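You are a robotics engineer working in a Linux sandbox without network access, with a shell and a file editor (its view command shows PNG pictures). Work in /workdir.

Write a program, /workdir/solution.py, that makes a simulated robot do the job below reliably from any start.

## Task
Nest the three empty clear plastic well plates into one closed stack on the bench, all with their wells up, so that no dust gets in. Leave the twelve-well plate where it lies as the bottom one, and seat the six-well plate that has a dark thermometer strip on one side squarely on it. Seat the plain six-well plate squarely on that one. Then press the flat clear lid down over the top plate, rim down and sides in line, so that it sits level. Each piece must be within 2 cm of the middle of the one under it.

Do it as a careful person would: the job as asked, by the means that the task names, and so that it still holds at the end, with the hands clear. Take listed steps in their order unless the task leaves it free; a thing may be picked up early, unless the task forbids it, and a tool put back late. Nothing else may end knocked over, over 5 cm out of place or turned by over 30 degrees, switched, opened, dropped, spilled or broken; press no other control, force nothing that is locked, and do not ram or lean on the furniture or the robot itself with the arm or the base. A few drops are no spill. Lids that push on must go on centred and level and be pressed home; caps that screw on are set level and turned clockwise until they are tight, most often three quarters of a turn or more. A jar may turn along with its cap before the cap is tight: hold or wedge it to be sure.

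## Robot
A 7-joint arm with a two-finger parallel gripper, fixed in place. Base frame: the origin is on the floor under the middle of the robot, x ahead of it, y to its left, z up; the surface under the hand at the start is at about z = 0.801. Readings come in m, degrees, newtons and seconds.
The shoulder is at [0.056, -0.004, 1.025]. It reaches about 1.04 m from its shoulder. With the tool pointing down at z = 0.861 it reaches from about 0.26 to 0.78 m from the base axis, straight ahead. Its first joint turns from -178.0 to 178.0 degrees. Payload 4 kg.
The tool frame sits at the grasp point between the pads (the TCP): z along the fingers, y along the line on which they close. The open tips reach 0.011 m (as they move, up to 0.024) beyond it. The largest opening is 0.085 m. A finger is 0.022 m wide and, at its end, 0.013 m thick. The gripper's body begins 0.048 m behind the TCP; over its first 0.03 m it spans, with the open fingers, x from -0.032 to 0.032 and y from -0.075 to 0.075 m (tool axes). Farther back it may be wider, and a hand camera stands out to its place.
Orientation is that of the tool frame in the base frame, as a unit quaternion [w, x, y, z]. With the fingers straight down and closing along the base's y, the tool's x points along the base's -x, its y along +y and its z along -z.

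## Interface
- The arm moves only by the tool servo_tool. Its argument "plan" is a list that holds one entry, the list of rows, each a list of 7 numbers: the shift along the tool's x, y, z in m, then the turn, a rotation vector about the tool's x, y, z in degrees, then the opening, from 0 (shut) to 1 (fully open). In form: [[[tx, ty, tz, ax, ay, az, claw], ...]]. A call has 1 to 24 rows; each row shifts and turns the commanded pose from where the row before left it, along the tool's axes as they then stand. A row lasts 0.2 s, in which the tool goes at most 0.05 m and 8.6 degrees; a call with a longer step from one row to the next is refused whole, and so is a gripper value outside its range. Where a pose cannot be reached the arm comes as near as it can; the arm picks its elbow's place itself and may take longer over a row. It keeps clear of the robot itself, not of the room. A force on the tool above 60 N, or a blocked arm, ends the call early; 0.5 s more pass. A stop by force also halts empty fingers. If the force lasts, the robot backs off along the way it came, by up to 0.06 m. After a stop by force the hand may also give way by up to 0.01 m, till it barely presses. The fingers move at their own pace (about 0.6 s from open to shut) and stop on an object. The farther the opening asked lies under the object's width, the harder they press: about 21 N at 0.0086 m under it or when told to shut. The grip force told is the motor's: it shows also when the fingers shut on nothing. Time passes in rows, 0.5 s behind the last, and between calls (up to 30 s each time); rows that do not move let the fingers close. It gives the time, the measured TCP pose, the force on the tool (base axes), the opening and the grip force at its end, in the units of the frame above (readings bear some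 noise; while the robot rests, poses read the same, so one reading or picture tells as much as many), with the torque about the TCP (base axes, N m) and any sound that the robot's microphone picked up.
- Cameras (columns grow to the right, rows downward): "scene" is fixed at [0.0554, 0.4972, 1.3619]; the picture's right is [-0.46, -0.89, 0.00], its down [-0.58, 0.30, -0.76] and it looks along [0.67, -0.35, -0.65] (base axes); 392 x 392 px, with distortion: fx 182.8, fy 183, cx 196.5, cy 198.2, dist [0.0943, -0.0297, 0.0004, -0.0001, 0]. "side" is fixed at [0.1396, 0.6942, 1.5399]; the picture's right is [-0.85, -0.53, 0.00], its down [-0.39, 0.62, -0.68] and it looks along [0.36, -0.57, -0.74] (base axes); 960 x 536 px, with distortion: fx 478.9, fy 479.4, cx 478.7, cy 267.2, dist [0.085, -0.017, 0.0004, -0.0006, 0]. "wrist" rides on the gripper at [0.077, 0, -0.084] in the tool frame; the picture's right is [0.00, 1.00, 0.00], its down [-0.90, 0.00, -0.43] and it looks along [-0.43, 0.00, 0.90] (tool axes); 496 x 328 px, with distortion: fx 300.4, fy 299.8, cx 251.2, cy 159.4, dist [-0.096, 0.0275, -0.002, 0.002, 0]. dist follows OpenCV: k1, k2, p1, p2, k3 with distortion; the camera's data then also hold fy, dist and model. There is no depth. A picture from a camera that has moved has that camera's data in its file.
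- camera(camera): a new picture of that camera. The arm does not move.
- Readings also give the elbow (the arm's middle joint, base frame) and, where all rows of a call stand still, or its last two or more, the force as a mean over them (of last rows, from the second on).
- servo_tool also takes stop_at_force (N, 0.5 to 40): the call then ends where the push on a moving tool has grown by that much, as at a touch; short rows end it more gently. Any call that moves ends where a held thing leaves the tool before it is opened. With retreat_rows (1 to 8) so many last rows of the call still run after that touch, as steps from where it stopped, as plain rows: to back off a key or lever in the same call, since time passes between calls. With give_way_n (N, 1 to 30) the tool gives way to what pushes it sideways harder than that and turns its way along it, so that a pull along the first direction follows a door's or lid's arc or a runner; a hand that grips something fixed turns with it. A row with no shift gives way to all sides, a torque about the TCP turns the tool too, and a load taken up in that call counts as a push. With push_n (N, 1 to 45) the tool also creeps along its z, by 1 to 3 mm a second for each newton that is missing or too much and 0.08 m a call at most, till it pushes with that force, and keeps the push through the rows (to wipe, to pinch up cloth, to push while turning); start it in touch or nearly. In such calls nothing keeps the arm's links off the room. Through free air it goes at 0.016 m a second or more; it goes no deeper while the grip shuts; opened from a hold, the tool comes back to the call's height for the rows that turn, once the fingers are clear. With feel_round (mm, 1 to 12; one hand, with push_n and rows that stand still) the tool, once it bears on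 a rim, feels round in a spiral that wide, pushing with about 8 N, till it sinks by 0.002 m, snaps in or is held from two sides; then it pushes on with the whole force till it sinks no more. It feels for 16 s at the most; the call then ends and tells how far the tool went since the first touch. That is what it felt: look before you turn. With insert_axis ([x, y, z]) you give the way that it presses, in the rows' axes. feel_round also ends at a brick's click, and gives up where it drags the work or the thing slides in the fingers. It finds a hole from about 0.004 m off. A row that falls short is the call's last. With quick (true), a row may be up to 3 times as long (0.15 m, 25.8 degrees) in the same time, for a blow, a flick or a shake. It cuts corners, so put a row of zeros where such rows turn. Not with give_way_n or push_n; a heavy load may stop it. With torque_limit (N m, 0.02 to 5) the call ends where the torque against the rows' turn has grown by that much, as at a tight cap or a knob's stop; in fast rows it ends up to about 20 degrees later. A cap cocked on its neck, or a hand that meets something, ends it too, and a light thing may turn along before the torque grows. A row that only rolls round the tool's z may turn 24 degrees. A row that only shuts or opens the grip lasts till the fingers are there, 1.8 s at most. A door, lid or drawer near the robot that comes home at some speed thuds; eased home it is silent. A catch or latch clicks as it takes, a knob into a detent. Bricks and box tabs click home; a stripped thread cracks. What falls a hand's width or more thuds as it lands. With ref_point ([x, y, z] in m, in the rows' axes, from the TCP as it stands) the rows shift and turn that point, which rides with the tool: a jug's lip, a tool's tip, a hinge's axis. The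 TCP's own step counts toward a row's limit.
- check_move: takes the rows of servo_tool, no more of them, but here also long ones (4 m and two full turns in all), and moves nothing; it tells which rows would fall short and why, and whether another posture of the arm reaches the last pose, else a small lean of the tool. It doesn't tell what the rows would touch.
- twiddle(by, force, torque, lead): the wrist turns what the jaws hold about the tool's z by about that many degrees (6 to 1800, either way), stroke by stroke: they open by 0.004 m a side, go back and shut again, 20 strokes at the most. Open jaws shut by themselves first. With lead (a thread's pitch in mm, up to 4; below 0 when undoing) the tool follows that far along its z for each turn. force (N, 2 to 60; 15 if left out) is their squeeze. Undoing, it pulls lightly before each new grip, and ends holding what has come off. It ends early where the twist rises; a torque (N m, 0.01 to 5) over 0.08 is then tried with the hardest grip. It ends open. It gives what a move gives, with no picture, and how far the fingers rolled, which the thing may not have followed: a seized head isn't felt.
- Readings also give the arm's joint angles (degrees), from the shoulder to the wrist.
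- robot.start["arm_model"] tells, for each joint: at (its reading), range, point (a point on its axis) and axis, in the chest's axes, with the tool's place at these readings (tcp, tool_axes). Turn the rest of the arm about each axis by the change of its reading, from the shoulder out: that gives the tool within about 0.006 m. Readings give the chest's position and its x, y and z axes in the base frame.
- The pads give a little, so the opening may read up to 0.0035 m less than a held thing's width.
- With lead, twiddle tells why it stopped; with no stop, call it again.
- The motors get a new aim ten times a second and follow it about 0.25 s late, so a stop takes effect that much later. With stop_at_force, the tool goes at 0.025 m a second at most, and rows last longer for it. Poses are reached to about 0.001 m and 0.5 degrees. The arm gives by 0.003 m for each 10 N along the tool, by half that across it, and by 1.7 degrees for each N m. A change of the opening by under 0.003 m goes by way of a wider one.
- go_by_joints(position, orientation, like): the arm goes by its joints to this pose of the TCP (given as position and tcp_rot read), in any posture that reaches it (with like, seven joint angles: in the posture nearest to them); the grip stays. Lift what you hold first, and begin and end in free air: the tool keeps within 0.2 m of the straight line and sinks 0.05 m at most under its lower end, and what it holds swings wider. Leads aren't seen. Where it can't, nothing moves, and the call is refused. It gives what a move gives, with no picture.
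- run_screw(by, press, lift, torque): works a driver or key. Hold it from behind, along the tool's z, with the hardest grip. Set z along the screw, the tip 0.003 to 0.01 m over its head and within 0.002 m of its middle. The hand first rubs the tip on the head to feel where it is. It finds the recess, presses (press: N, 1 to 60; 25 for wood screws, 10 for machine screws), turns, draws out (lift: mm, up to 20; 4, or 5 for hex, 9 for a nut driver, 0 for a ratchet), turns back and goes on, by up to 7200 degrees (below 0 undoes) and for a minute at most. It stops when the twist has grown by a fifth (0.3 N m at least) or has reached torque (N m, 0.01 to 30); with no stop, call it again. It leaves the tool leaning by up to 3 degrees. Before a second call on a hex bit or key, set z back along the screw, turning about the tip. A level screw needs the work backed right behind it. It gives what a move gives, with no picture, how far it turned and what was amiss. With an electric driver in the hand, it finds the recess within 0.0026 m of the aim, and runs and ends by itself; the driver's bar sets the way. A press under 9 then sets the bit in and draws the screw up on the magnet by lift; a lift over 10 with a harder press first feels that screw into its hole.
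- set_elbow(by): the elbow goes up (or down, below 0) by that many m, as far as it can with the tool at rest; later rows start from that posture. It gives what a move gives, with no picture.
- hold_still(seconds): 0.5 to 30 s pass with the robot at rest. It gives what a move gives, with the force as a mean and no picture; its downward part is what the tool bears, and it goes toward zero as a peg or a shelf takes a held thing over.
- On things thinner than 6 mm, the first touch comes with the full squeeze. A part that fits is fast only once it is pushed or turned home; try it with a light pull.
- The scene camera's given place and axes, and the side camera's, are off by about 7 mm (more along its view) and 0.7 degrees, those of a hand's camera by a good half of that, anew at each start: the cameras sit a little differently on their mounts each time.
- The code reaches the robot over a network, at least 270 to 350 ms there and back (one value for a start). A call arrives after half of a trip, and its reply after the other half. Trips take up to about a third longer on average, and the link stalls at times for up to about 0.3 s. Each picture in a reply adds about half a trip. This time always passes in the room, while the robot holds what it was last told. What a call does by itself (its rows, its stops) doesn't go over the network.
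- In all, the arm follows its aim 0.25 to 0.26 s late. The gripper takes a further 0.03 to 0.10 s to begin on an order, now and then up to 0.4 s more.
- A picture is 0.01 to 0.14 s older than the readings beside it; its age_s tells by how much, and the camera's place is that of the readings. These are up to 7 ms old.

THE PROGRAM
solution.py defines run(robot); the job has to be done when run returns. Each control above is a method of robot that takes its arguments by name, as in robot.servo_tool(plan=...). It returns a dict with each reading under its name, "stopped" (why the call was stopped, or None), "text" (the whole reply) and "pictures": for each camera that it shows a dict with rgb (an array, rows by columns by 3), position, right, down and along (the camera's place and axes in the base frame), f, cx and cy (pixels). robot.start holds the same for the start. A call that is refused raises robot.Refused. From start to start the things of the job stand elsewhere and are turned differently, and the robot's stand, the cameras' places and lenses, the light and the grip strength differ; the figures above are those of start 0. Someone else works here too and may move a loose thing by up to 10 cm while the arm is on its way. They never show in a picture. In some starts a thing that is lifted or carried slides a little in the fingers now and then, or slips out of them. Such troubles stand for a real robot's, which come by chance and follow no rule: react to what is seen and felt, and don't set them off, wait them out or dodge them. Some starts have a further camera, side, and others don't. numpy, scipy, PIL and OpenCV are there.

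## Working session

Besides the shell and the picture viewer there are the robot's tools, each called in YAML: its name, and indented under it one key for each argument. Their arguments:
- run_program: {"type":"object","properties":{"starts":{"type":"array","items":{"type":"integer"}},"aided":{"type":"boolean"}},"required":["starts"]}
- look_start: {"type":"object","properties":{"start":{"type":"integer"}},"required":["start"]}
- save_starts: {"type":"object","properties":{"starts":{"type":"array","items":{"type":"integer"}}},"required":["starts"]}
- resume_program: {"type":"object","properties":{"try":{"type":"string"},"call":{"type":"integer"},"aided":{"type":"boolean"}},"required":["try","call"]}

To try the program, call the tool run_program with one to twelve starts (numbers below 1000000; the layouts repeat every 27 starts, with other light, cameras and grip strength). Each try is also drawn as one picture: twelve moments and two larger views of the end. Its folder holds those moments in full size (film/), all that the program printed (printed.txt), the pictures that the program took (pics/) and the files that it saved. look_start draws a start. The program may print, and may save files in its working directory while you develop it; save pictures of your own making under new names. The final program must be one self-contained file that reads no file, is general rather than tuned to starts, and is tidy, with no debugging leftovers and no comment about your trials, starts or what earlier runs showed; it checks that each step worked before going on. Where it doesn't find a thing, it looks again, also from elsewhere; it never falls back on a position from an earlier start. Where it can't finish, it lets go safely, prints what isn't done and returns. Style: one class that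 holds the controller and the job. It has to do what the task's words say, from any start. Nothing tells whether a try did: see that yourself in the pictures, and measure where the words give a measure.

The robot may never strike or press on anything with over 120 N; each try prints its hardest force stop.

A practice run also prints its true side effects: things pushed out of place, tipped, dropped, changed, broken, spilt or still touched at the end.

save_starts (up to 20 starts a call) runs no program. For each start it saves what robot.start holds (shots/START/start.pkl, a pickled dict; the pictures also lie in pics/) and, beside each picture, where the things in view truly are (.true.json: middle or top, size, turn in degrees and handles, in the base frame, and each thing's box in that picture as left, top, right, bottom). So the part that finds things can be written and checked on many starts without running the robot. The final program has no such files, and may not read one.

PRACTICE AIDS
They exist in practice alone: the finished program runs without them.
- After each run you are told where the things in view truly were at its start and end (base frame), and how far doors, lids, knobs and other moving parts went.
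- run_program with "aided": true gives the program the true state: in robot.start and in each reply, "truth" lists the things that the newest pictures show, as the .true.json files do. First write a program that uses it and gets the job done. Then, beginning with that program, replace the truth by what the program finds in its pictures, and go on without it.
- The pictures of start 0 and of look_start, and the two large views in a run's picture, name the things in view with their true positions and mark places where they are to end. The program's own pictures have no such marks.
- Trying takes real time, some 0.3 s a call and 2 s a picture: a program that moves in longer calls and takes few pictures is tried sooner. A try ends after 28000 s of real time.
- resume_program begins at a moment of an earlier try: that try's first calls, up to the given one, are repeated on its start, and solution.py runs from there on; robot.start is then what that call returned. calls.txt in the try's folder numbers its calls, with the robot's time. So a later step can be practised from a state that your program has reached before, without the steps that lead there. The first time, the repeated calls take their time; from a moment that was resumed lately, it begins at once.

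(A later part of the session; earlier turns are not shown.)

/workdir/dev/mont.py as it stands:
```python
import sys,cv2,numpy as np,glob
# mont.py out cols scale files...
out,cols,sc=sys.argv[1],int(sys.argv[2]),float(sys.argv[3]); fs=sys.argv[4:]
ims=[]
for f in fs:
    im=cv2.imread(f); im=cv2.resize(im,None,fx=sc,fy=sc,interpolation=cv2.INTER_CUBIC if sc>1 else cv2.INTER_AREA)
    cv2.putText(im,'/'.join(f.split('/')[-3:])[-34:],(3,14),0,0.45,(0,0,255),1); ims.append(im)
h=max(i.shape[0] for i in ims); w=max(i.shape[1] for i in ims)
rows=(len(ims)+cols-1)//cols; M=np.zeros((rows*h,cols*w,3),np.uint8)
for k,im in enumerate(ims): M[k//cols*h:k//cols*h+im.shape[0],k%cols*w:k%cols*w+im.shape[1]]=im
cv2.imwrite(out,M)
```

```bash
cd /workdir; python3 dev/mont.py v/m2.png 2 0.8 shots/{2,3,18,24}/pics/000_side.png; python3 - <<'EOF'
import json
for s in range(27):
    print(s,[round(x,2) for x in json.load(open(f'/workdir/shots/{s}/pics/000_scene.json'))['position']],[round(x,2) for x in json.load(open(f'/workdir/shots/{s}/pics/000_side.json'))['position']],end=' | ')
EOF
```

```text
0 [0.06, 0.5, 1.36] [0.14, 0.69, 1.54] | 1 [0.05, 0.64, 1.52] [0.04, 1.05, 1.68] | 2 [0.06, -0.64, 1.52] [0.67, -0.6, 1.45] | 3 [0.06, -0.49, 1.37] [1.26, -0.04, 1.45] | 4 [0.22, 0.5, 1.36] [-0.01, 0.43, 1.59] | 5 [0.22, 0.64, 1.36] [0.1, 0.64, 1.57] | 6 [0.22, 0.65, 1.52] [0.36, 0.79, 1.44] | 7 [0.22, -0.49, 1.37] [0.87, -0.18, 1.56] | 8 [0.22, 0.5, 1.36] [-0.01, 0.8, 1.44] | 9 [0.05, 0.5, 1.36] [-0.09, 0.5, 1.54] | 10 [0.05, -0.65, 1.52] [1.02, -0.24, 1.58] | 11 [0.22, 0.5, 1.52] [0.95, -0.22, 1.42] | 12 [0.05, -0.64, 1.37] [0.81, 0.16, 1.63] | 13 [0.06, -0.49, 1.36] [0.97, -0.28, 1.56] | 14 [0.05, -0.65, 1.52] [0.59, 0.66, 1.72] | 15 [0.4, -0.64, 1.36] [0.81, 0.66, 1.56] | 16 [0.22, 0.64,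 1.36] [-0.07, 0.57, 1.45] | 17 [0.05, -0.64, 1.52] [0.66, -0.29, 1.6] | 18 [0.4, 0.5, 1.36] [1.06, 0.2, 1.56] | 19 [0.22, -0.64, 1.36] [0.87, -0.39, 1.42] | 20 [0.05, 0.64, 1.52] [0.76, 0.34, 1.5] | 21 [0.05, -0.65, 1.52] [0.83, -0.58, 1.38] | 22 [0.05, -0.65, 1.52] [0.78, -0.54, 1.43] | 23 [0.05, -0.64, 1.36] [1.41, -0.04, 1.8] | 24 [0.4, -0.49, 1.36] [1.13, 0.09, 1.6] | 25 [0.22, -0.5, 1.36] [0.95, -0.17, 1.62] | 26 [0.05, 0.64, 1.52] [0.64, 0.61, 1.63] | 
```

View /workdir/v/m2.png

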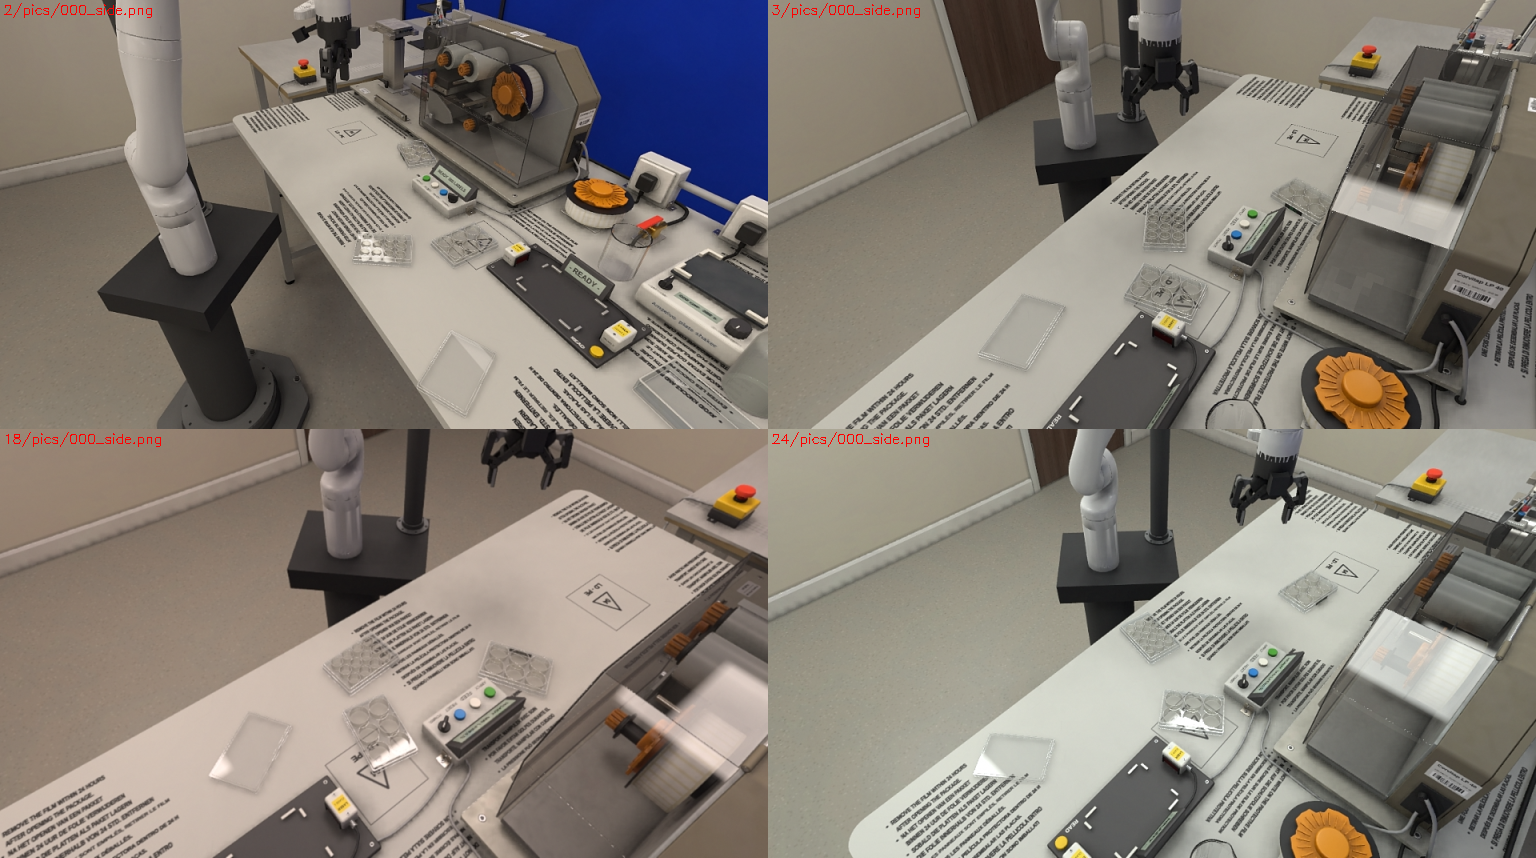

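```bash
cd /workdir; mkdir -p src; cat > src/a_geometry.py <<'EOF'
"""Nest three clear well plates into one stack and close it with their lid.

Lengths are in m and poses are 4 x 4 matrices in the base frame. A part's frame lies in the
middle of its foot, with x along its long sides. The clear parts are seen with the wrist camera
by the thin bright lines of their moulded edges.
"""
from types import SimpleNamespace

import cv2
import numpy as np
from numpy.linalg import inv, norm
from scipy.spatial.transform import Rotation

BENCH = 0.800
PLATE_HEIGHT = 0.0203
NEST_RISE = 0.018           # from the foot of a plate to the foot of the one seated on it
LID_HEIGHT = 0.009
LID_HALF_WIDTH = 0.043
JAW = 0.085
DOWN = np.diag([-1.0, 1.0, -1.0, 1.0])      # the tool's axes in the frame of the part under it
PLANE = (0, 1, 5)                           # the freedoms of a part that lies flat


def twist(v):
    """The pose made of a shift v[:3] and a rotation vector v[3:] in radians."""
    pose = np.eye(4)
    pose[:3, :3] = cv2.Rodrigues(np.array(v[3:], float))[0]
    pose[:3, 3] = v[:3]
    return pose


def shift(x=0.0, y=0.0, z=0.0):
    return twist([x, y, z, 0, 0, 0])


def turn(x=0.0, y=0.0, z=0.0):
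    return twist([0, 0, 0, *np.radians([x, y, z])])


def parts_of(pose):
    """A pose's shift and its rotation vector in degrees."""
    return np.r_[pose[:3, 3], Rotation.from_matrix(pose[:3, :3]).as_rotvec(degrees=True)]


def heading(pose):
    return np.degrees(np.arctan2(-pose[0, 1], pose[1, 1]))


def tilt(pose):
    return np.degrees(np.arccos(min(1.0, abs(pose[2, 2]))))


def level(pose, z):
    """The pose laid flat at the height z."""
    return shift(pose[0, 3], pose[1, 3], z) @ turn(z=heading(pose))


def apart(a, b):
    return norm(a[:2, 3] - b[:2, 3])


def wrap(angle, period=360):
    return (angle + period / 2) % period - period / 2


def carry(pose, points):
    return points @ pose[:3, :3].T + pose[:3, 3]


def span(reach, step):
    return np.arange(-reach, reach + step / 2, step)


EOF
cat > src/c_motion.py <<'EOF'
class Stacker:
    """The arm's controller and the job."""

    def __init__(self, robot):
        self.robot = robot
        self.now = robot.start
        self.aim = self.tool()
        self.opening = JAW
        self.shoulder = (np.array(self.now['chest position']) + self.now['arm_model']['point'][1])[:2]
        self.mount_error = np.zeros(6)
        self.place = {}
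        self.sightings = []
        self.grasp = None

    # ---- moving ----

    def tool(self):
        """The measured pose of the tool."""
        w, x, y, z = self.now['tcp_rot']
        return twist([*self.now['position'], *Rotation.from_quat([x, y, z, w]).as_rotvec()])

    def force(self):
        return np.array(self.now.get('mean force', self.now['wrist_force']))

    def follow(self, poses, rest=0, **options):
        """Take the tool through the poses, one row each. Tells whether it met a force stop."""
        poses = list(poses)
        poses += [poses[-1] if poses else self.aim] * rest
        for first in range(0, len(poses), 24):
            rows = []
            for pose in poses[first:first + 24]:
                rows.append([*parts_of(inv(self.aim) @ pose).tolist(), self.opening / JAW])
                self.aim = pose
            self.now = self.robot.servo_tool(plan=[rows], **options)
            stop = self.now['stopped']
            miss = parts_of(inv(self.aim) @ self.tool())
            short = (norm(miss[:3]) > 0.008 or norm(miss[3:]) > 3) and norm(self.force()) < 4
            if stop or short or 'push_n' in options:
                self.aim = self.tool()
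            if stop and ('left the tool' in stop or 'stop_at_force' not in options):
                raise RuntimeError(f'the move was stopped: {stop}')
            if stop:
                return True
            if short and 'push_n' not in options:
                print('SHORT', miss, self.now['text'])  #D
                raise RuntimeError('the arm fell short of a pose')
        return False

    def move(self, goal, step=0.04, swing=8.0, rest=0, **options):
        """Go straight to the goal, by at most step and swing (degrees) in a row."""
        way = parts_of(inv(self.aim) @ goal)
        count = int(max(norm(way[:3]) / step, norm(way[3:]) / swing)) + 1
        way[3:] = np.radians(way[3:])
        return self.follow([self.aim @ twist(way * i / count) for i in range(1, count + 1)], rest, **options)

    def rise(self, by, **options):
        return self.move(shift(z=by) @ self.aim, **options)

    def set_jaws(self, opening):
        self.opening = opening
        self.follow([], rest=2)

    def settle(self, goal, tolerance=0.0004):
        """Nudge the tool until it is measured at the goal."""
        for _ in range(6):
            miss = parts_of(inv(self.tool()) @ goal)
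            if norm(miss[:2]) < tolerance and abs(miss[2]) < 0.001 and norm(miss[3:]) < 0.3:
                return
            self.move(self.aim @ twist([*0.6 * miss[:3], *np.radians(0.5 * miss[3:])]), rest=2)

    def polar(self, pose):
        """A tool pose as radius and bearing from the shoulder, height, wrist roll and lean."""
        x, y = pose[:2, 3] - self.shoulder
        bearing, yaw = np.degrees(np.arctan2(y, x)), heading(pose)
        lean = parts_of(DOWN @ turn(z=-yaw) @ pose)[3:]
        return np.array([np.hypot(x, y), bearing, pose[2, 3], wrap(yaw - bearing + 180), *lean])

    def from_polar(self, radius, bearing, z, roll, *lean):
        above = shift(*self.shoulder) @ turn(z=bearing) @ shift(radius, 0, z)
        return above @ turn(z=roll - 180) @ DOWN @ turn(*lean)

    def roll(self):
        """The wrist's roll, counted on as its joint does; at 0 the camera stands out away from the robot."""
        joint = self.now['joint angles'][6]
        return joint + wrap(self.polar(self.aim)[3] - joint)

    def travel(self, goal, height=0.91):
        """Go to the goal above the things on the bench, swinging and turning only near the robot."""
        start, end = self.polar(self.aim), self.polar(goal)
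        start[3] = self.roll()
        if abs(end[3]) > 172 and end[3] * start[3] < 0:
            end[3] -= np.sign(end[3]) * 360
        stops = [start, end]
        if apart(self.aim, goal) > 0.03 or abs(end[3] - start[3]) > 10:
            up, over = start.copy(), end.copy()
            up[2], over[2] = max(start[2], height), max(end[2], height)
            stops = [start, up, over, end]
            if apart(self.aim, goal) > 0.25 or abs(end[3] - start[3]) > 45:
                stops[2:2] = [np.r_[min(stop[0], 0.53), stop[1:]] for stop in (up, over)]
        poses = []
        for a, b in zip(stops, stops[1:]):
            d = b - a
            length = norm([d[0], np.radians(d[1]) * max(a[0], b[0]), d[2]])
            count = int(np.ceil(max(length / 0.045, (abs(d[1] + d[3]) + norm(d[4:])) / 8.2)))
            poses += [self.from_polar(*(a + d * i / count)) for i in range(1, count + 1)]
        self.follow(poses, rest=2)

    def facing(self, part):
        """The part's pose or its half turn, whichever suits the wrist and keeps the camera on the robot's side."""
        options = [part, part @ turn(z=180)]
        radius, _, _, roll = self.polar(part @ DOWN)[:4]
        rolls = np.array([roll, wrap(roll + 180)])
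        if radius > 0.5:
            cost = abs(rolls - self.roll()) + 1000 * (abs(rolls) < 85)
        else:
            cost = abs(rolls - self.roll()) + 1000 * (abs(rolls) > 160)
        return options[cost.argmin()]

EOF
cat > dev/dbg.py <<'EOF'


import pickle, time
np.set_printoptions(suppress=True,precision=2,linewidth=170)
NAMES={'six-well plate with thermometer strip':'strip','twelve-well plate':'twelve','six-well plate':'plain','well plate lid':'lid'}
class Spy:
    def __init__(s,r): s.r=r; s.start=r.start; s.Refused=r.Refused; s.truth={}; s.n=0; s.tag='v'; s.note(r.start)
    def note(s,x):
        t=x.get('truth') or []
        for y in (t.get('things',[]) if isinstance(t,dict) else t):
            if y['name'] in NAMES: s.truth[NAMES[y['name']]]=y
        if 'position' in x: s.last=x
        return x
    def camera(s,camera):
        x=s.note(s.r.camera(camera=camera))
        if camera=='wrist':
            pickle.dump(dict(x['pictures'][camera],truth=dict(s.truth),seen=[NAMES[y['name']] for y in (x.get('truth') or []) if y['name'] in NAMES] if isinstance(x.get('truth'),list) else None,tcp=s.last['position'],rot=s.last['tcp_rot'],w=s.last['gripper_width']),open(f'{s.n:03d}_{s.tag}.pkl','wb')); s.n+=1
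        return x
    def __getattr__(s,k): return lambda **kw: s.note(getattr(s.r,k)(**kw))
def tpose(t): return shift(*t['centre'][:2],t['foot_top_z'][0])@turn(z=t['yaw'])
EOF
cat > dev/g1.py <<'EOF'
def run(robot):
    r=Spy(robot); s=Stacker(r)
    if 'side' in robot.start['pictures']: pass
    def shot(tag): r.tag=tag; r.camera('wrist'); print(tag,s.now['time'],s.polar(s.tool()),np.round(s.now['joint angles']))
    sg=1 if s.roll()>0 else -1
    for az in (55,20,-15,-45): s.travel(s.from_polar(0.30,az,1.0,sg*160,0,0,0)); shot('in')
    for az in (-60,-40,-20,0,20,40,58): s.travel(s.from_polar(0.53,az,1.0,sg*160,0,0,0)); shot('out')
    for az in (65,45,25,5,-15,-35): s.travel(s.from_polar(0.5,az,1.04,sg*90,0,0,0)); shot('ring')
    P=tpose(r.truth['twelve']); base=s.polar(P@DOWN)
    for roll,d,z in ((150,(0,0),.89),(90,(0,.04),.93),(30,(0.02,-.04),.91),(-30,(0,0),.89)):
        s.travel(s.from_polar(base[0],base[1],z,sg*roll,0,0,0)@shift(*d)); shot('cal')
    for k in ('twelve','strip','plain','lid'):
        P=s.facing(level(tpose(r.truth[k]),0.8)); g=P@shift(z=0.09)@DOWN; q=s.polar(g); q[0]=min(q[0],0.68)
        s.travel(s.from_polar(*q)); shot(k)
        if k in('strip','plain'):
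            q[0]-=0.06; q[2]=0.92; s.travel(s.from_polar(*q)); shot(k+'2')
EOF
cat src/a_geometry.py src/c_motion.py dev/dbg.py dev/g1.py > solution.py
```

```text
(no output)
```

run_program:
  starts: [2,14,20]
  aided: true

```text
start 2: the program ran to its end; ended at 80 s after 54 calls; force stops 0; side effects: none; picture: runs/016_start2/film.png
truly, at the start (base frame, m): six-well plate with thermometer strip middle [0.483, 0.509, 0.81], turned -61.0 degrees; twelve-well plate middle [0.494, 0.078, 0.81], turned -171.0 degrees; six-well plate middle [0.666, 0.139, 0.81], turned 46.0 degrees; well plate lid middle [0.687, -0.174, 0.805], turned -109.0 degrees; apply button middle [0.542, 0.346, 0.834], slid to -0.0 (shut 0.0, open 0.004); feed button middle [0.569, 0.319, 0.834], slid to -0.0 (shut 0.0, open 0.004); print head lever middle [0.5, 0.631, 0.994], turned to -0.0 degrees (shut 0.0, open 85.0); reset button middle [0.595, 0.293, 0.834], slid to -0.0 (shut 0.0, open 0.004); printer cover middle [0.644, 0.521, 1.012], turned to -0.0 degrees (shut 0.0, open 165.0); labeller power switch middle [0.621, 0.267, 0.839], turned to 60.0 degrees (shut 0.0, open 60.0); ribbon take-up knob middle [0.573, 0.661, 1.053], turned to 0.0 degrees (shut 0.0, open 360.0); ribbon supply knob middle [0.64, 0.597, 1.054], turned to 0.0 degrees (shut 0.0, open 360.0); print head middle [0.561, 0.678, 0.961], slid to -0.0 (shut 0.0, open 0.01)
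truly, at the end (base frame, m): six-well plate with thermometer strip middle [0.483, 0.509, 0.81], turned -61.0 degrees; twelve-well plate middle [0.494, 0.078, 0.81], turned -171.0 degrees; six-well plate middle [0.666, 0.139, 0.81], turned 46.0 degrees; well plate lid middle [0.687, -0.174, 0.805], turned -109.0 degrees; read button middle [0.908, -0.084, 0.814], slid to -0.0 (shut 0.0, open 0.004); reagent reservoir middle [1.029, -0.152, 0.815], turned -49.0 degrees; shaker power switch middle [1.03, 0.065, 0.861], turned to -0.0 degrees (shut 0.0, open 60.0); lab beaker middle [0.976, 0.149, 0.847], turned -45.0 degrees; wash bottle middle [1.138, -0.098, 0.905], turned 155.0 degrees; labeller power switch middle [0.621, 0.267, 0.839], turned to 60.0 degrees (shut 0.0, open 60.0)
truly, parts that move: apply button slides from 0 (shut) to 4 (open) mm: -0 at the start, -0 to -0 on the way, -0 at the end; feed button slides from 0 (shut) to 4 (open) mm: -0 at the start, -0 to -0 on the way, -0 at the end; print head lever turns from 0 (shut) to 85 (open) degrees: -0 at the start, -0 to -0 on the way, -0 at the end; reset button slides from 0 (shut) to 4 (open) mm: -0 at the start, -0 to -0 on the way, -0 at the end; printer cover turns from 0 (shut) to 165 (open) degrees: -0 at the start, -0 to -0 on the way, -0 at the end; labeller power switch turns from 0 (shut) to 60 (open) degrees: 60 at the start, 60 to 60 on the way, 60 at the end; ribbon take-up knob turns from 0 (shut) to 360 (open) degrees: 0 at the start, 0 to 0 on the way, 0 at the end; ribbon supply knob turns from 0 (shut) to 360 (open) degrees: 0 at the start, 0 to 0 on the way, 0 at the end
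[  0.3   19.69   1.   160.42  -0.23  -0.23   0.  ] [ 29.   2.  11. 113.  -1.  64. 162.]
in 7.5 [  0.3  -15.15   1.   160.24  -0.03  -0.11   0.  ] [ 10.   2.  27. 114.  -1.  64. 163.]
in 9.9 [  0.3  -45.14   1.   160.04  -0.16  -0.03   0.  ] [ -7.   2.  40. 114.  -2.  65. 163.]
out 12.8 [  0.53 -59.82   1.   159.79   0.09  -0.07  -0.  ] [-46.  34.  25.  71. -14.  78. 170.]
out 15.5 [  0.53 -40.06   1.   160.15  -0.06  -0.1    0.  ] [-31.  33.  17.  70.  -9.  78. 167.]
out 18.1 [  0.53 -19.94   1.   159.95  -0.    -0.     0.  ] [-14.  33.  11.  70.  -6.  77. 165.]
out 20.8 [  0.53  -0.02   1.   160.1   -0.    -0.    -0.  ] [  2.  33.   4.  70.  -2.  78. 162.]
out 23.5 [  0.53  20.07   1.   159.7    0.     0.11   0.  ] [ 18.  33.  -2.  70.   1.  77. 160.]
out 26.1 [  0.53  40.13   1.   159.9   -0.27   0.19  -0.  ] [ 35.  33.  -8.  70.   4.  77. 157.]
out 28.6 [  0.53  58.14   1.   159.78  -0.04   0.11  -0.  ] [ 50.  33. -14.  71.   8.  77. 155.]
ring 31.9 [ 0.5  65.2   1.04 89.85 -0.14 -0.09  0.  ] [64. 26. -1. 73.  0. 80. 90.]
ring 34.3 [ 0.5  45.1   1.04 89.98 -0.   -0.   -0.  ] [48. 27.  7. 73. -3. 81. 93.]
ring 36.8 [ 0.5  25.14  1.04 90.02  0.16  0.04  0.  ] [33. 27. 14. 72. -7. 82. 96.]
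ring 39.2 [ 0.5   5.18  1.04 90.01  0.25 -0.07 -0.  ] [ 17.  28.  21.  73. -10.  81.  98.]
ring 41.7 [  0.5  -14.75   1.04  89.64   0.11   0.23   0.  ] [  1.  28.  27.  73. -13.  82. 100.]
ring 44.1 [  0.5  -34.79   1.04  89.97   0.05  -0.1   -0.  ] [-15.  29.  33.  73. -16.  83. 103.]
cal 48.6 [  0.44  10.69   0.89 149.97  -0.09   0.13  -0.  ] [ 12.  28.   3. 101.  -2.  51. 153.]
cal 52.1 [ 0.48 10.77  0.93 90.03 -0.07 -0.09  0.  ] [ 22.  30.  18.  91. -10.  61. 100.]
cal 55.3 [ 0.44 16.55  0.91 24.3   0.21  0.08  0.  ] [ 38.  28.  32. 101. -18.  57.  42.]
cal 58.8 [  0.44  10.83   0.89 -30.17   0.04   0.23   0.  ] [ 42.  34.  48. 103. -29.  57.  -2.]
twelve 61.7 [ 0.44 10.72  0.89 -2.    0.01 -0.11 -0.  ] [ 37.  32.  40. 102. -24.  55.  22.]
strip 66.3 [   0.66   50.77    0.89 -111.85    0.06    0.1     0.  ] [ 66.  62.  54.  44. -46.  88. -93.]
strip2 68.5 [   0.6    50.79    0.92 -111.88    0.06    0.1     0.  ] [ 74.  54.  57.  62. -43.  84. -86.]
plain 73.0 [   0.62   13.48    0.89 -147.43   -0.04    0.11   -0.  ] [  38.   61.   67.   60.  -54.   87. -118.]
plain2 75.3 [   0.56   13.35    0.92 -147.29   -0.      0.     -0.  ] [  44.   54.   71.   74.  -50.   84. -113.]
lid 79.2 [  0.64 -15.41   0.89 -93.81  -0.12  -0.23   0.  ] [  3.  62.  58.  50. -49.  87. -72.]

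start 14: the program ran to its end; ended at 88 s after 54 calls; force stops 0; side effects: none; picture: runs/016_start14/film.png
truly, at the start (base frame, m): six-well plate with thermometer strip middle [0.434, 0.467, 0.81], turned 114.0 degrees; twelve-well plate middle [0.32, 0.349, 0.81], turned 62.0 degrees; six-well plate middle [0.674, 0.186, 0.81], turned 90.0 degrees; well plate lid middle [0.814, -0.105, 0.805], turned -115.0 degrees; feed button middle [0.604, 0.355, 0.834], slid to -0.0 (shut 0.0, open 0.004); reset button middle [0.631, 0.328, 0.834], slid to -0.0 (shut 0.0, open 0.004); apply button middle [0.578, 0.381, 0.834], slid to -0.0 (shut 0.0, open 0.004); labeller power switch middle [0.657, 0.302, 0.839], turned to 60.0 degrees (shut 0.0, open 60.0)
truly, at the end (base frame, m): six-well plate with thermometer strip middle [0.434, 0.467, 0.81], turned 114.0 degrees; twelve-well plate middle [0.32, 0.349, 0.81], turned 62.0 degrees; six-well plate middle [0.674, 0.186, 0.81], turned 90.0 degrees; well plate lid middle [0.814, -0.105, 0.805], turned -115.0 degrees; read button middle [0.943, -0.049, 0.814], slid to -0.0 (shut 0.0, open 0.004); reagent reservoir middle [1.064, -0.117, 0.815], turned -49.0 degrees; shaker power switch middle [1.065, 0.1, 0.861], turned to -0.0 degrees (shut 0.0, open 60.0); lab beaker middle [1.011, 0.184, 0.847], turned -45.0 degrees; labeller power switch middle [0.657, 0.302, 0.839], turned to 60.0 degrees (shut 0.0, open 60.0); wash bottle middle [1.173, -0.063, 0.905], turned 155.0 degrees; shaker speed dial middle [1.146, 0.02, 0.861], turned to 0.0 degrees (shut 0.0, open 300.0); reset button middle [0.631, 0.328, 0.834], slid to -0.0 (shut 0.0, open 0.004)
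truly, parts that move: feed button slides from 0 (shut) to 4 (open) mm: -0 at the start, -0 to -0 on the way, -0 at the end; reset button slides from 0 (shut) to 4 (open) mm: -0 at the start, -0 to -0 on the way, -0 at the end; apply button slides from 0 (shut) to 4 (open) mm: -0 at the start, -0 to -0 on the way, -0 at the end; labeller power switch turns from 0 (shut) to 60 (open) degrees: 60 at the start, 60 to 60 on the way, 60 at the end; read button slides from 0 (shut) to 4 (open) mm: -0 at the start, -0 to -0 on the way, -0 at the end; printer cover turns from 0 (shut) to 165 (open) degrees: -0 at the start, -0 to -0 on the way, -0 at the end; ribbon supply knob turns from 0 (shut) to 360 (open) degrees: 0 at the start, 0 to 0 on the way, 0 at the end; liner rewind knob turns from 0 (shut) to 360 (open) degrees: 0 at the start, 0 to 0 on the way, 0 at the end
  0.3   20.24   1.   159.76   0.    -0.     0.  ] [-16.   4. -36. 112.   2.  65. 158.]
in 8.0 [  0.3  -14.7    1.   159.68  -0.03  -0.11   0.  ] [-34.   3. -18. 113.   1.  64. 160.]
in 10.6 [  0.3  -44.68   1.   159.68  -0.35   0.09  -0.  ] [-48.   3.  -3. 113.  -0.  65. 161.]
out 13.7 [  0.53 -60.28   1.   160.51  -0.07  -0.09   0.  ] [-60.  33.   2.  70.  -1.  77. 162.]
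out 16.5 [  0.53 -40.09   1.   159.83   0.1   -0.06  -0.  ] [-44.  33.  -5.  70.   3.  77. 158.]
out 19.4 [  0.53 -20.05   1.   159.81   0.11  -0.04  -0.  ] [-26.  33. -10.  71.   6.  77. 156.]
out 22.1 [  0.53   0.01   1.   159.84  -0.    -0.     0.  ] [-10.  34. -17.  70.  10.  77. 153.]
out 25.0 [  0.53  19.87   1.   160.13   0.     0.11   0.  ] [  7.  34. -22.  71.  12.  78. 152.]
out 28.0 [  0.53  39.88   1.   159.93   0.09   0.13   0.  ] [ 24.  35. -29.  70.  16.  79. 148.]
out 30.7 [  0.53  57.92   1.   160.15   0.03   0.25   0.  ] [ 40.  36. -32.  71.  19.  79. 147.]
ring 34.1 [ 0.5  65.2   1.04 89.84 -0.16 -0.2   0.  ] [ 53.  28. -20.  73.  10.  81.  82.]
ring 36.8 [ 0.5  44.85  1.04 89.98 -0.04 -0.11  0.  ] [ 37.  27. -13.  74.   6.  80.  86.]
ring 39.4 [ 0.5  25.2   1.04 89.61 -0.13  0.22 -0.  ] [20. 27. -7. 73.  3. 81. 88.]
ring 42.0 [ 0.5   4.93  1.04 90.18 -0.16 -0.01  0.  ] [ 5. 26.  2. 73. -1. 81. 92.]
ring 44.6 [  0.5  -15.02   1.04  90.07   0.     0.     0.  ] [-11.  26.   8.  73.  -3.  81.  94.]
ring 47.4 [  0.5  -35.56   1.04  90.69  -0.     0.26  -0.  ] [-27.  27.  16.  72.  -7.  82.  97.]
cal 53.3 [  0.44  53.92   0.89 149.84   0.06   0.25   0.  ] [ 34.  30. -29. 101.  18.  53. 134.]
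cal 57.0 [ 0.48 53.9   0.93 89.99  0.14  0.07  0.  ] [ 44.  30. -14.  90.   8.  61.  84.]
cal 60.5 [ 0.44 59.81  0.91 23.87 -0.   -0.    0.  ] [ 59.  25.  -1. 101.   0.  54.  24.]
cal 64.1 [  0.44  53.97   0.89 -29.96   0.11   0.02   0.  ] [ 64.  27.  14. 103.  -9.  51. -21.]
twelve 67.3 [ 0.44 53.7   0.89  8.3  -0.02  0.26 -0.  ] [ 58.  27.   6. 103.  -4.  50.  13.]
strip 73.2 [   0.6    51.67    0.89 -117.84   -0.22   -0.13    0.  ] [ 68.  50.  36.  66. -28.  73. -99.]
strip2 75.7 [   0.54   51.75    0.92 -117.92   -0.22   -0.13    0.  ] [ 72.  40.  38.  79. -25.  69. -98.]
plain 80.2 [   0.64   17.39    0.89 -107.31   -0.16   -0.      0.  ] [ 32.  56.  41.  52. -33.  81. -90.]
plain2 82.8 [   0.58   17.25    0.92 -107.25   -0.      0.     -0.  ] [ 37.  47.  42.  68. -30.  76. -87.]
lid 87.5 [   0.68   -7.57    0.89 -107.34   -0.19   -0.12    0.  ] [  3.  63.  44.  36. -39.  89. -94.]

start 20: the program ran to its end; ended at 99 s after 57 calls; force stops 0; side effects: none; picture: runs/016_start20/film.png
truly, at the start (base frame, m): six-well plate with thermometer strip middle [0.61, -0.064, 0.811], turned 3.0 degrees; twelve-well plate middle [0.364, -0.055, 0.81], turned -74.0 degrees; six-well plate middle [0.628, -0.347, 0.811], turned -83.0 degrees; well plate lid middle [0.411, -0.655, 0.805], turned -176.0 degrees; apply button middle [0.628, -0.139, 0.834], slid to -0.0 (shut 0.0, open 0.004); feed button middle [0.628, -0.177, 0.834], slid to -0.0 (shut 0.0, open 0.004); reset button middle [0.628, -0.214, 0.834], slid to -0.0 (shut 0.0, open 0.004); labeller power switch middle [0.628, -0.251, 0.839], turned to 60.0 degrees (shut 0.0, open 60.0); printer cover middle [0.823, -0.087, 1.012], turned to -0.0 degrees (shut 0.0, open 165.0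); print head lever middle [0.8, 0.092, 0.994], turned to -0.0 degrees (shut 0.0, open 85.0); ribbon supply knob middle [0.875, -0.031, 1.054], turned to 0.0 degrees (shut 0.0, open 360.0); ribbon take-up knob middle [0.873, 0.062, 1.053], turned to 0.0 degrees (shut 0.0, open 360.0)
truly, at the end (base frame, m): six-well plate with thermometer strip middle [0.61, -0.064, 0.811], turned 3.0 degrees; twelve-well plate middle [0.364, -0.055, 0.81], turned -74.0 degrees; six-well plate middle [0.628, -0.347, 0.811], turned -83.0 degrees; well plate lid middle [0.411, -0.655, 0.805], turned -176.0 degrees; read button middle [0.582, -0.702, 0.814], slid to -0.0 (shut 0.0, open 0.004); reagent reservoir middle [0.62, -0.835, 0.815], turned -94.0 degrees; shaker power switch middle [0.774, -0.682, 0.861], turned to -0.0 degrees (shut 0.0, open 60.0); lab beaker middle [0.795, -0.585, 0.847], turned -90.0 degrees; labeller power switch middle [0.628, -0.251, 0.839], turned to 60.0 degrees (shut 0.0, open 60.0); wash bottle middle [0.735, -0.874, 0.905], turned 110.0 degrees; shaker speed dial middle [0.774, -0.796, 0.861], turned to 0.0 degrees (shut 0.0, open 300.0)
truly, parts that move: apply button slides from 0 (shut) to 4 (open) mm: -0 at the start, -0 to -0 on the way, -0 at the end; feed button slides from 0 (shut) to 4 (open) mm: -0 at the start, -0 to -0 on the way, -0 at the end; reset button slides from 0 (shut) to 4 (open) mm: -0 at the start, -0 to -0 on the way, -0 at the end; labeller power switch turns from 0 (shut) to 60 (open) degrees: 60 at the start, 60 to 60 on the way, 60 at the end; printer cover turns from 0 (shut) to 165 (open) degrees: -0 at the start, -0 to -0 on the way, -0 at the end; print head lever turns from 0 (shut) to 85 (open) degrees: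 -0 at the start, -0 to -0 on the way, -0 at the end; ribbon supply knob turns from 0 (shut) to 360 (open) degrees: 0 at the start, 0 to 0 on the way, 0 at the end; ribbon take-up knob turns from 0 (shut) to 360 (open) degrees: 0 at the start, 0 to 0 on the way, 0 at the end
 [   0.3   -44.84    1.   -160.34    0.11   -0.02   -0.  ] [ -11.    2.   36.  114.   -1.   64. -157.]
out 13.9 [   0.53  -60.11    1.   -159.77   -0.18    0.19   -0.  ] [ -39.   36.   41.   70.  -23.   81. -142.]
out 16.5 [   0.53  -40.16    1.   -160.12   -0.07    0.25   -0.  ] [ -21.   35.   36.   72.  -20.   80. -144.]
out 19.1 [   0.53  -19.83    1.   -160.17   -0.11    0.11   -0.  ] [  -4.   34.   31.   71.  -17.   79. -147.]
out 21.8 [   0.53    0.29    1.   -160.26    0.02   -0.11   -0.  ] [  14.   33.   26.   72.  -14.   78. -149.]
out 24.4 [   0.53   20.05    1.   -160.28    0.11    0.04    0.  ] [  30.   32.   19.   72.  -10.   77. -152.]
out 27.0 [   0.53   40.07    1.   -160.17    0.04    0.16    0.  ] [  47.   32.   13.   72.   -7.   77. -154.]
out 29.5 [   0.53   58.17    1.   -160.18    0.02    0.16    0.  ] [  62.   32.    8.   72.   -4.   77. -157.]
ring 33.1 [  0.5   65.09   1.04 -90.16   0.14   0.09   0.  ] [ 58.  27. -12.  73.   6.  80. -94.]
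ring 35.6 [  0.5   44.99   1.04 -89.76  -0.     0.     0.  ] [ 42.  27.  -4.  73.   2.  80. -91.]
ring 38.0 [  0.5   25.24   1.04 -90.07   0.1   -0.06  -0.  ] [ 26.  26.   3.  73.  -1.  80. -88.]
ring 40.5 [  0.5    4.97   1.04 -90.02   0.08  -0.08  -0.  ] [ 10.  27.  10.  73.  -5.  81. -85.]
ring 42.9 [  0.5  -14.93   1.04 -89.86  -0.02  -0.16   0.  ] [ -6.  27.  16.  73.  -7.  81. -83.]
ring 45.3 [  0.5  -35.04   1.04 -89.78  -0.15   0.05  -0.  ] [-22.  28.  23.  72. -11.  82. -81.]
cal 48.8 [   0.31   -9.33    0.89 -149.69   -0.02    0.11   -0.  ] [  10.   14.   25.  125.   -9.   42. -139.]
cal 52.2 [  0.27  -9.1    0.93 -90.14   0.22  -0.26  -0.  ] [  6.   4.  18. 127.  -2.  49. -86.]
cal 55.5 [  0.34  -5.07   0.91 -34.08   0.25   0.03   0.  ] [  1.  15.   9. 117.  -3.  48. -29.]
cal 58.9 [ 0.31 -9.29  0.89 30.13 -0.02  0.11 -0.  ] [-12.  13.  -1. 125.   0.  42.  31.]
twelve 63.1 [  0.31  -9.45   0.89 115.46  -0.18   0.14  -0.  ] [-24.  14. -15. 124.   5.  42. 111.]
strip 73.2 [   0.55   -6.03    0.89 -171.22    0.11    0.      0.  ] [  18.   46.   46.   78.  -34.   70. -146.]
strip2 75.4 [   0.49   -6.03    0.92 -171.22    0.11    0.      0.  ] [  23.   38.   49.   90.  -30.   67. -145.]
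plain 85.6 [  0.66 -30.99   0.89 127.88  -0.16  -0.01   0.  ] [-37.  59. -18.  42.  16.  81. 122.]
plain2 87.8 [  0.6  -30.98   0.92 127.87  -0.16  -0.01   0.  ] [-40.  47. -20.  60.  15.  74. 120.]
lid 98.6 [   0.68  -61.74    0.89 -114.47   -0.11   -0.      0.  ] [ -52.   64.   42.   34.  -38.   90. -102.]
```

```bash
cd /workdir; cat runs/016*/printed.txt
```

```text
in 2.4 [  0.3   54.89   1.   160.02   0.03  -0.11  -0.  ] [  3.   5. -54. 113.   4.  64. 156.]
in 5.2 [  0.3   20.24   1.   159.76   0.    -0.     0.  ] [-16.   4. -36. 112.   2.  65. 158.]
in 8.0 [  0.3  -14.7    1.   159.68  -0.03  -0.11   0.  ] [-34.   3. -18. 113.   1.  64. 160.]
in 10.6 [  0.3  -44.68   1.   159.68  -0.35   0.09  -0.  ] [-48.   3.  -3. 113.  -0.  65. 161.]
out 13.7 [  0.53 -60.28   1.   160.51  -0.07  -0.09   0.  ] [-60.  33.   2.  70.  -1.  77. 162.]
out 16.5 [  0.53 -40.09   1.   159.83   0.1   -0.06  -0.  ] [-44.  33.  -5.  70.   3.  77. 158.]
out 19.4 [  0.53 -20.05   1.   159.81   0.11  -0.04  -0.  ] [-26.  33. -10.  71.   6.  77. 156.]
out 22.1 [  0.53   0.01   1.   159.84  -0.    -0.     0.  ] [-10.  34. -17.  70.  10.  77. 153.]
out 25.0 [  0.53  19.87   1.   160.13   0.     0.11   0.  ] [  7.  34. -22.  71.  12.  78. 152.]
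out 28.0 [  0.53  39.88   1.   159.93   0.09   0.13   0.  ] [ 24.  35. -29.  70.  16.  79. 148.]
out 30.7 [  0.53  57.92   1.   160.15   0.03   0.25   0.  ] [ 40.  36. -32.  71.  19.  79. 147.]
ring 34.1 [ 0.5  65.2   1.04 89.84 -0.16 -0.2   0.  ] [ 53.  28. -20.  73.  10.  81.  82.]
ring 36.8 [ 0.5  44.85  1.04 89.98 -0.04 -0.11  0.  ] [ 37.  27. -13.  74.   6.  80.  86.]
ring 39.4 [ 0.5  25.2   1.04 89.61 -0.13  0.22 -0.  ] [20. 27. -7. 73.  3. 81. 88.]
ring 42.0 [ 0.5   4.93  1.04 90.18 -0.16 -0.01  0.  ] [ 5. 26.  2. 73. -1. 81. 92.]
ring 44.6 [  0.5  -15.02   1.04  90.07   0.     0.     0.  ] [-11.  26.   8.  73.  -3.  81.  94.]
ring 47.4 [  0.5  -35.56   1.04  90.69  -0.     0.26  -0.  ] [-27.  27.  16.  72.  -7.  82.  97.]
cal 53.3 [  0.44  53.92   0.89 149.84   0.06   0.25   0.  ] [ 34.  30. -29. 101.  18.  53. 134.]
cal 57.0 [ 0.48 53.9   0.93 89.99  0.14  0.07  0.  ] [ 44.  30. -14.  90.   8.  61.  84.]
cal 60.5 [ 0.44 59.81  0.91 23.87 -0.   -0.    0.  ] [ 59.  25.  -1. 101.   0.  54.  24.]
cal 64.1 [  0.44  53.97   0.89 -29.96   0.11   0.02   0.  ] [ 64.  27.  14. 103.  -9.  51. -21.]
twelve 67.3 [ 0.44 53.7   0.89  8.3  -0.02  0.26 -0.  ] [ 58.  27.   6. 103.  -4.  50.  13.]
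strip 73.2 [   0.6    51.67    0.89 -117.84   -0.22   -0.13    0.  ] [ 68.  50.  36.  66. -28.  73. -99.]
strip2 75.7 [   0.54   51.75    0.92 -117.92   -0.22   -0.13    0.  ] [ 72.  40.  38.  79. -25.  69. -98.]
plain 80.2 [   0.64   17.39    0.89 -107.31   -0.16   -0.      0.  ] [ 32.  56.  41.  52. -33.  81. -90.]
plain2 82.8 [   0.58   17.25    0.92 -107.25   -0.      0.     -0.  ] [ 37.  47.  42.  68. -30.  76. -87.]
lid 87.5 [   0.68   -7.57    0.89 -107.34   -0.19   -0.12    0.  ] [  3.  63.  44.  36. -39.  89. -94.]
in 2.1 [  0.3   54.88   1.   160.14   0.03  -0.11  -0.  ] [ 48.   2.  -5. 113.   0.  64. 161.]
in 4.8 [  0.3   19.69   1.   160.42  -0.23  -0.23   0.  ] [ 29.   2.  11. 113.  -1.  64. 162.]
in 7.5 [  0.3  -15.15   1.   160.24  -0.03  -0.11   0.  ] [ 10.   2.  27. 114.  -1.  64. 163.]
in 9.9 [  0.3  -45.14   1.   160.04  -0.16  -0.03   0.  ] [ -7.   2.  40. 114.  -2.  65. 163.]
out 12.8 [  0.53 -59.82   1.   159.79   0.09  -0.07  -0.  ] [-46.  34.  25.  71. -14.  78. 170.]
out 15.5 [  0.53 -40.06   1.   160.15  -0.06  -0.1    0.  ] [-31.  33.  17.  70.  -9.  78. 167.]
out 18.1 [  0.53 -19.94   1.   159.95  -0.    -0.     0.  ] [-14.  33.  11.  70.  -6.  77. 165.]
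out 20.8 [  0.53  -0.02   1.   160.1   -0.    -0.    -0.  ] [  2.  33.   4.  70.  -2.  78. 162.]
out 23.5 [  0.53  20.07   1.   159.7    0.     0.11   0.  ] [ 18.  33.  -2.  70.   1.  77. 160.]
out 26.1 [  0.53  40.13   1.   159.9   -0.27   0.19  -0.  ] [ 35.  33.  -8.  70.   4.  77. 157.]
out 28.6 [  0.53  58.14   1.   159.78  -0.04   0.11  -0.  ] [ 50.  33. -14.  71.   8.  77. 155.]
ring 31.9 [ 0.5  65.2   1.04 89.85 -0.14 -0.09  0.  ] [64. 26. -1. 73.  0. 80. 90.]
ring 34.3 [ 0.5  45.1   1.04 89.98 -0.   -0.   -0.  ] [48. 27.  7. 73. -3. 81. 93.]
ring 36.8 [ 0.5  25.14  1.04 90.02  0.16  0.04  0.  ] [33. 27. 14. 72. -7. 82. 96.]
ring 39.2 [ 0.5   5.18  1.04 90.01  0.25 -0.07 -0.  ] [ 17.  28.  21.  73. -10.  81.  98.]
ring 41.7 [  0.5  -14.75   1.04  89.64   0.11   0.23   0.  ] [  1.  28.  27.  73. -13.  82. 100.]
ring 44.1 [  0.5  -34.79   1.04  89.97   0.05  -0.1   -0.  ] [-15.  29.  33.  73. -16.  83. 103.]
cal 48.6 [  0.44  10.69   0.89 149.97  -0.09   0.13  -0.  ] [ 12.  28.   3. 101.  -2.  51. 153.]
cal 52.1 [ 0.48 10.77  0.93 90.03 -0.07 -0.09  0.  ] [ 22.  30.  18.  91. -10.  61. 100.]
cal 55.3 [ 0.44 16.55  0.91 24.3   0.21  0.08  0.  ] [ 38.  28.  32. 101. -18.  57.  42.]
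cal 58.8 [  0.44  10.83   0.89 -30.17   0.04   0.23   0.  ] [ 42.  34.  48. 103. -29.  57.  -2.]
twelve 61.7 [ 0.44 10.72  0.89 -2.    0.01 -0.11 -0.  ] [ 37.  32.  40. 102. -24.  55.  22.]
strip 66.3 [   0.66   50.77    0.89 -111.85    0.06    0.1     0.  ] [ 66.  62.  54.  44. -46.  88. -93.]
strip2 68.5 [   0.6    50.79    0.92 -111.88    0.06    0.1     0.  ] [ 74.  54.  57.  62. -43.  84. -86.]
plain 73.0 [   0.62   13.48    0.89 -147.43   -0.04    0.11   -0.  ] [  38.   61.   67.   60.  -54.   87. -118.]
plain2 75.3 [   0.56   13.35    0.92 -147.29   -0.      0.     -0.  ] [  44.   54.   71.   74.  -50.   84. -113.]
lid 79.2 [  0.64 -15.41   0.89 -93.81  -0.12  -0.23   0.  ] [  3.  62.  58.  50. -49.  87. -72.]
in 3.3 [   0.3    55.03    1.   -160.14    0.14   -0.18   -0.  ] [  42.    2.  -13.  114.    1.   64. -160.]
in 5.9 [   0.3    20.19    1.   -159.95   -0.15    0.07   -0.  ] [  23.    2.    4.  114.   -0.   65. -158.]
in 8.6 [   0.3   -14.63    1.   -160.33   -0.11   -0.12    0.  ] [   5.    2.   21.  114.   -1.   64. -158.]
in 11.0 [   0.3   -44.84    1.   -160.34    0.11   -0.02   -0.  ] [ -11.    2.   36.  114.   -1.   64. -157.]
out 13.9 [   0.53  -60.11    1.   -159.77   -0.18    0.19   -0.  ] [ -39.   36.   41.   70.  -23.   81. -142.]
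out 16.5 [   0.53  -40.16    1.   -160.12   -0.07    0.25   -0.  ] [ -21.   35.   36.   72.  -20.   80. -144.]
out 19.1 [   0.53  -19.83    1.   -160.17   -0.11    0.11   -0.  ] [  -4.   34.   31.   71.  -17.   79. -147.]
out 21.8 [   0.53    0.29    1.   -160.26    0.02   -0.11   -0.  ] [  14.   33.   26.   72.  -14.   78. -149.]
out 24.4 [   0.53   20.05    1.   -160.28    0.11    0.04    0.  ] [  30.   32.   19.   72.  -10.   77. -152.]
out 27.0 [   0.53   40.07    1.   -160.17    0.04    0.16    0.  ] [  47.   32.   13.   72.   -7.   77. -154.]
out 29.5 [   0.53   58.17    1.   -160.18    0.02    0.16    0.  ] [  62.   32.    8.   72.   -4.   77. -157.]
ring 33.1 [  0.5   65.09   1.04 -90.16   0.14   0.09   0.  ] [ 58.  27. -12.  73.   6.  80. -94.]
ring 35.6 [  0.5   44.99   1.04 -89.76  -0.     0.     0.  ] [ 42.  27.  -4.  73.   2.  80. -91.]
ring 38.0 [  0.5   25.24   1.04 -90.07   0.1   -0.06  -0.  ] [ 26.  26.   3.  73.  -1.  80. -88.]
ring 40.5 [  0.5    4.97   1.04 -90.02   0.08  -0.08  -0.  ] [ 10.  27.  10.  73.  -5.  81. -85.]
ring 42.9 [  0.5  -14.93   1.04 -89.86  -0.02  -0.16   0.  ] [ -6.  27.  16.  73.  -7.  81. -83.]
ring 45.3 [  0.5  -35.04   1.04 -89.78  -0.15   0.05  -0.  ] [-22.  28.  23.  72. -11.  82. -81.]
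cal 48.8 [   0.31   -9.33    0.89 -149.69   -0.02    0.11   -0.  ] [  10.   14.   25.  125.   -9.   42. -139.]
cal 52.2 [  0.27  -9.1    0.93 -90.14   0.22  -0.26  -0.  ] [  6.   4.  18. 127.  -2.  49. -86.]
cal 55.5 [  0.34  -5.07   0.91 -34.08   0.25   0.03   0.  ] [  1.  15.   9. 117.  -3.  48. -29.]
cal 58.9 [ 0.31 -9.29  0.89 30.13 -0.02  0.11 -0.  ] [-12.  13.  -1. 125.   0.  42.  31.]
twelve 63.1 [  0.31  -9.45   0.89 115.46  -0.18   0.14  -0.  ] [-24.  14. -15. 124.   5.  42. 111.]
strip 73.2 [   0.55   -6.03    0.89 -171.22    0.11    0.      0.  ] [  18.   46.   46.   78.  -34.   70. -146.]
strip2 75.4 [   0.49   -6.03    0.92 -171.22    0.11    0.      0.  ] [  23.   38.   49.   90.  -30.   67. -145.]
plain 85.6 [  0.66 -30.99   0.89 127.88  -0.16  -0.01   0.  ] [-37.  59. -18.  42.  16.  81. 122.]
plain2 87.8 [  0.6  -30.98   0.92 127.87  -0.16  -0.01   0.  ] [-40.  47. -20.  60.  15.  74. 120.]
lid 98.6 [   0.68  -61.74    0.89 -114.47   -0.11   -0.      0.  ] [ -52.   64.   42.   34.  -38.   90. -102.]
```

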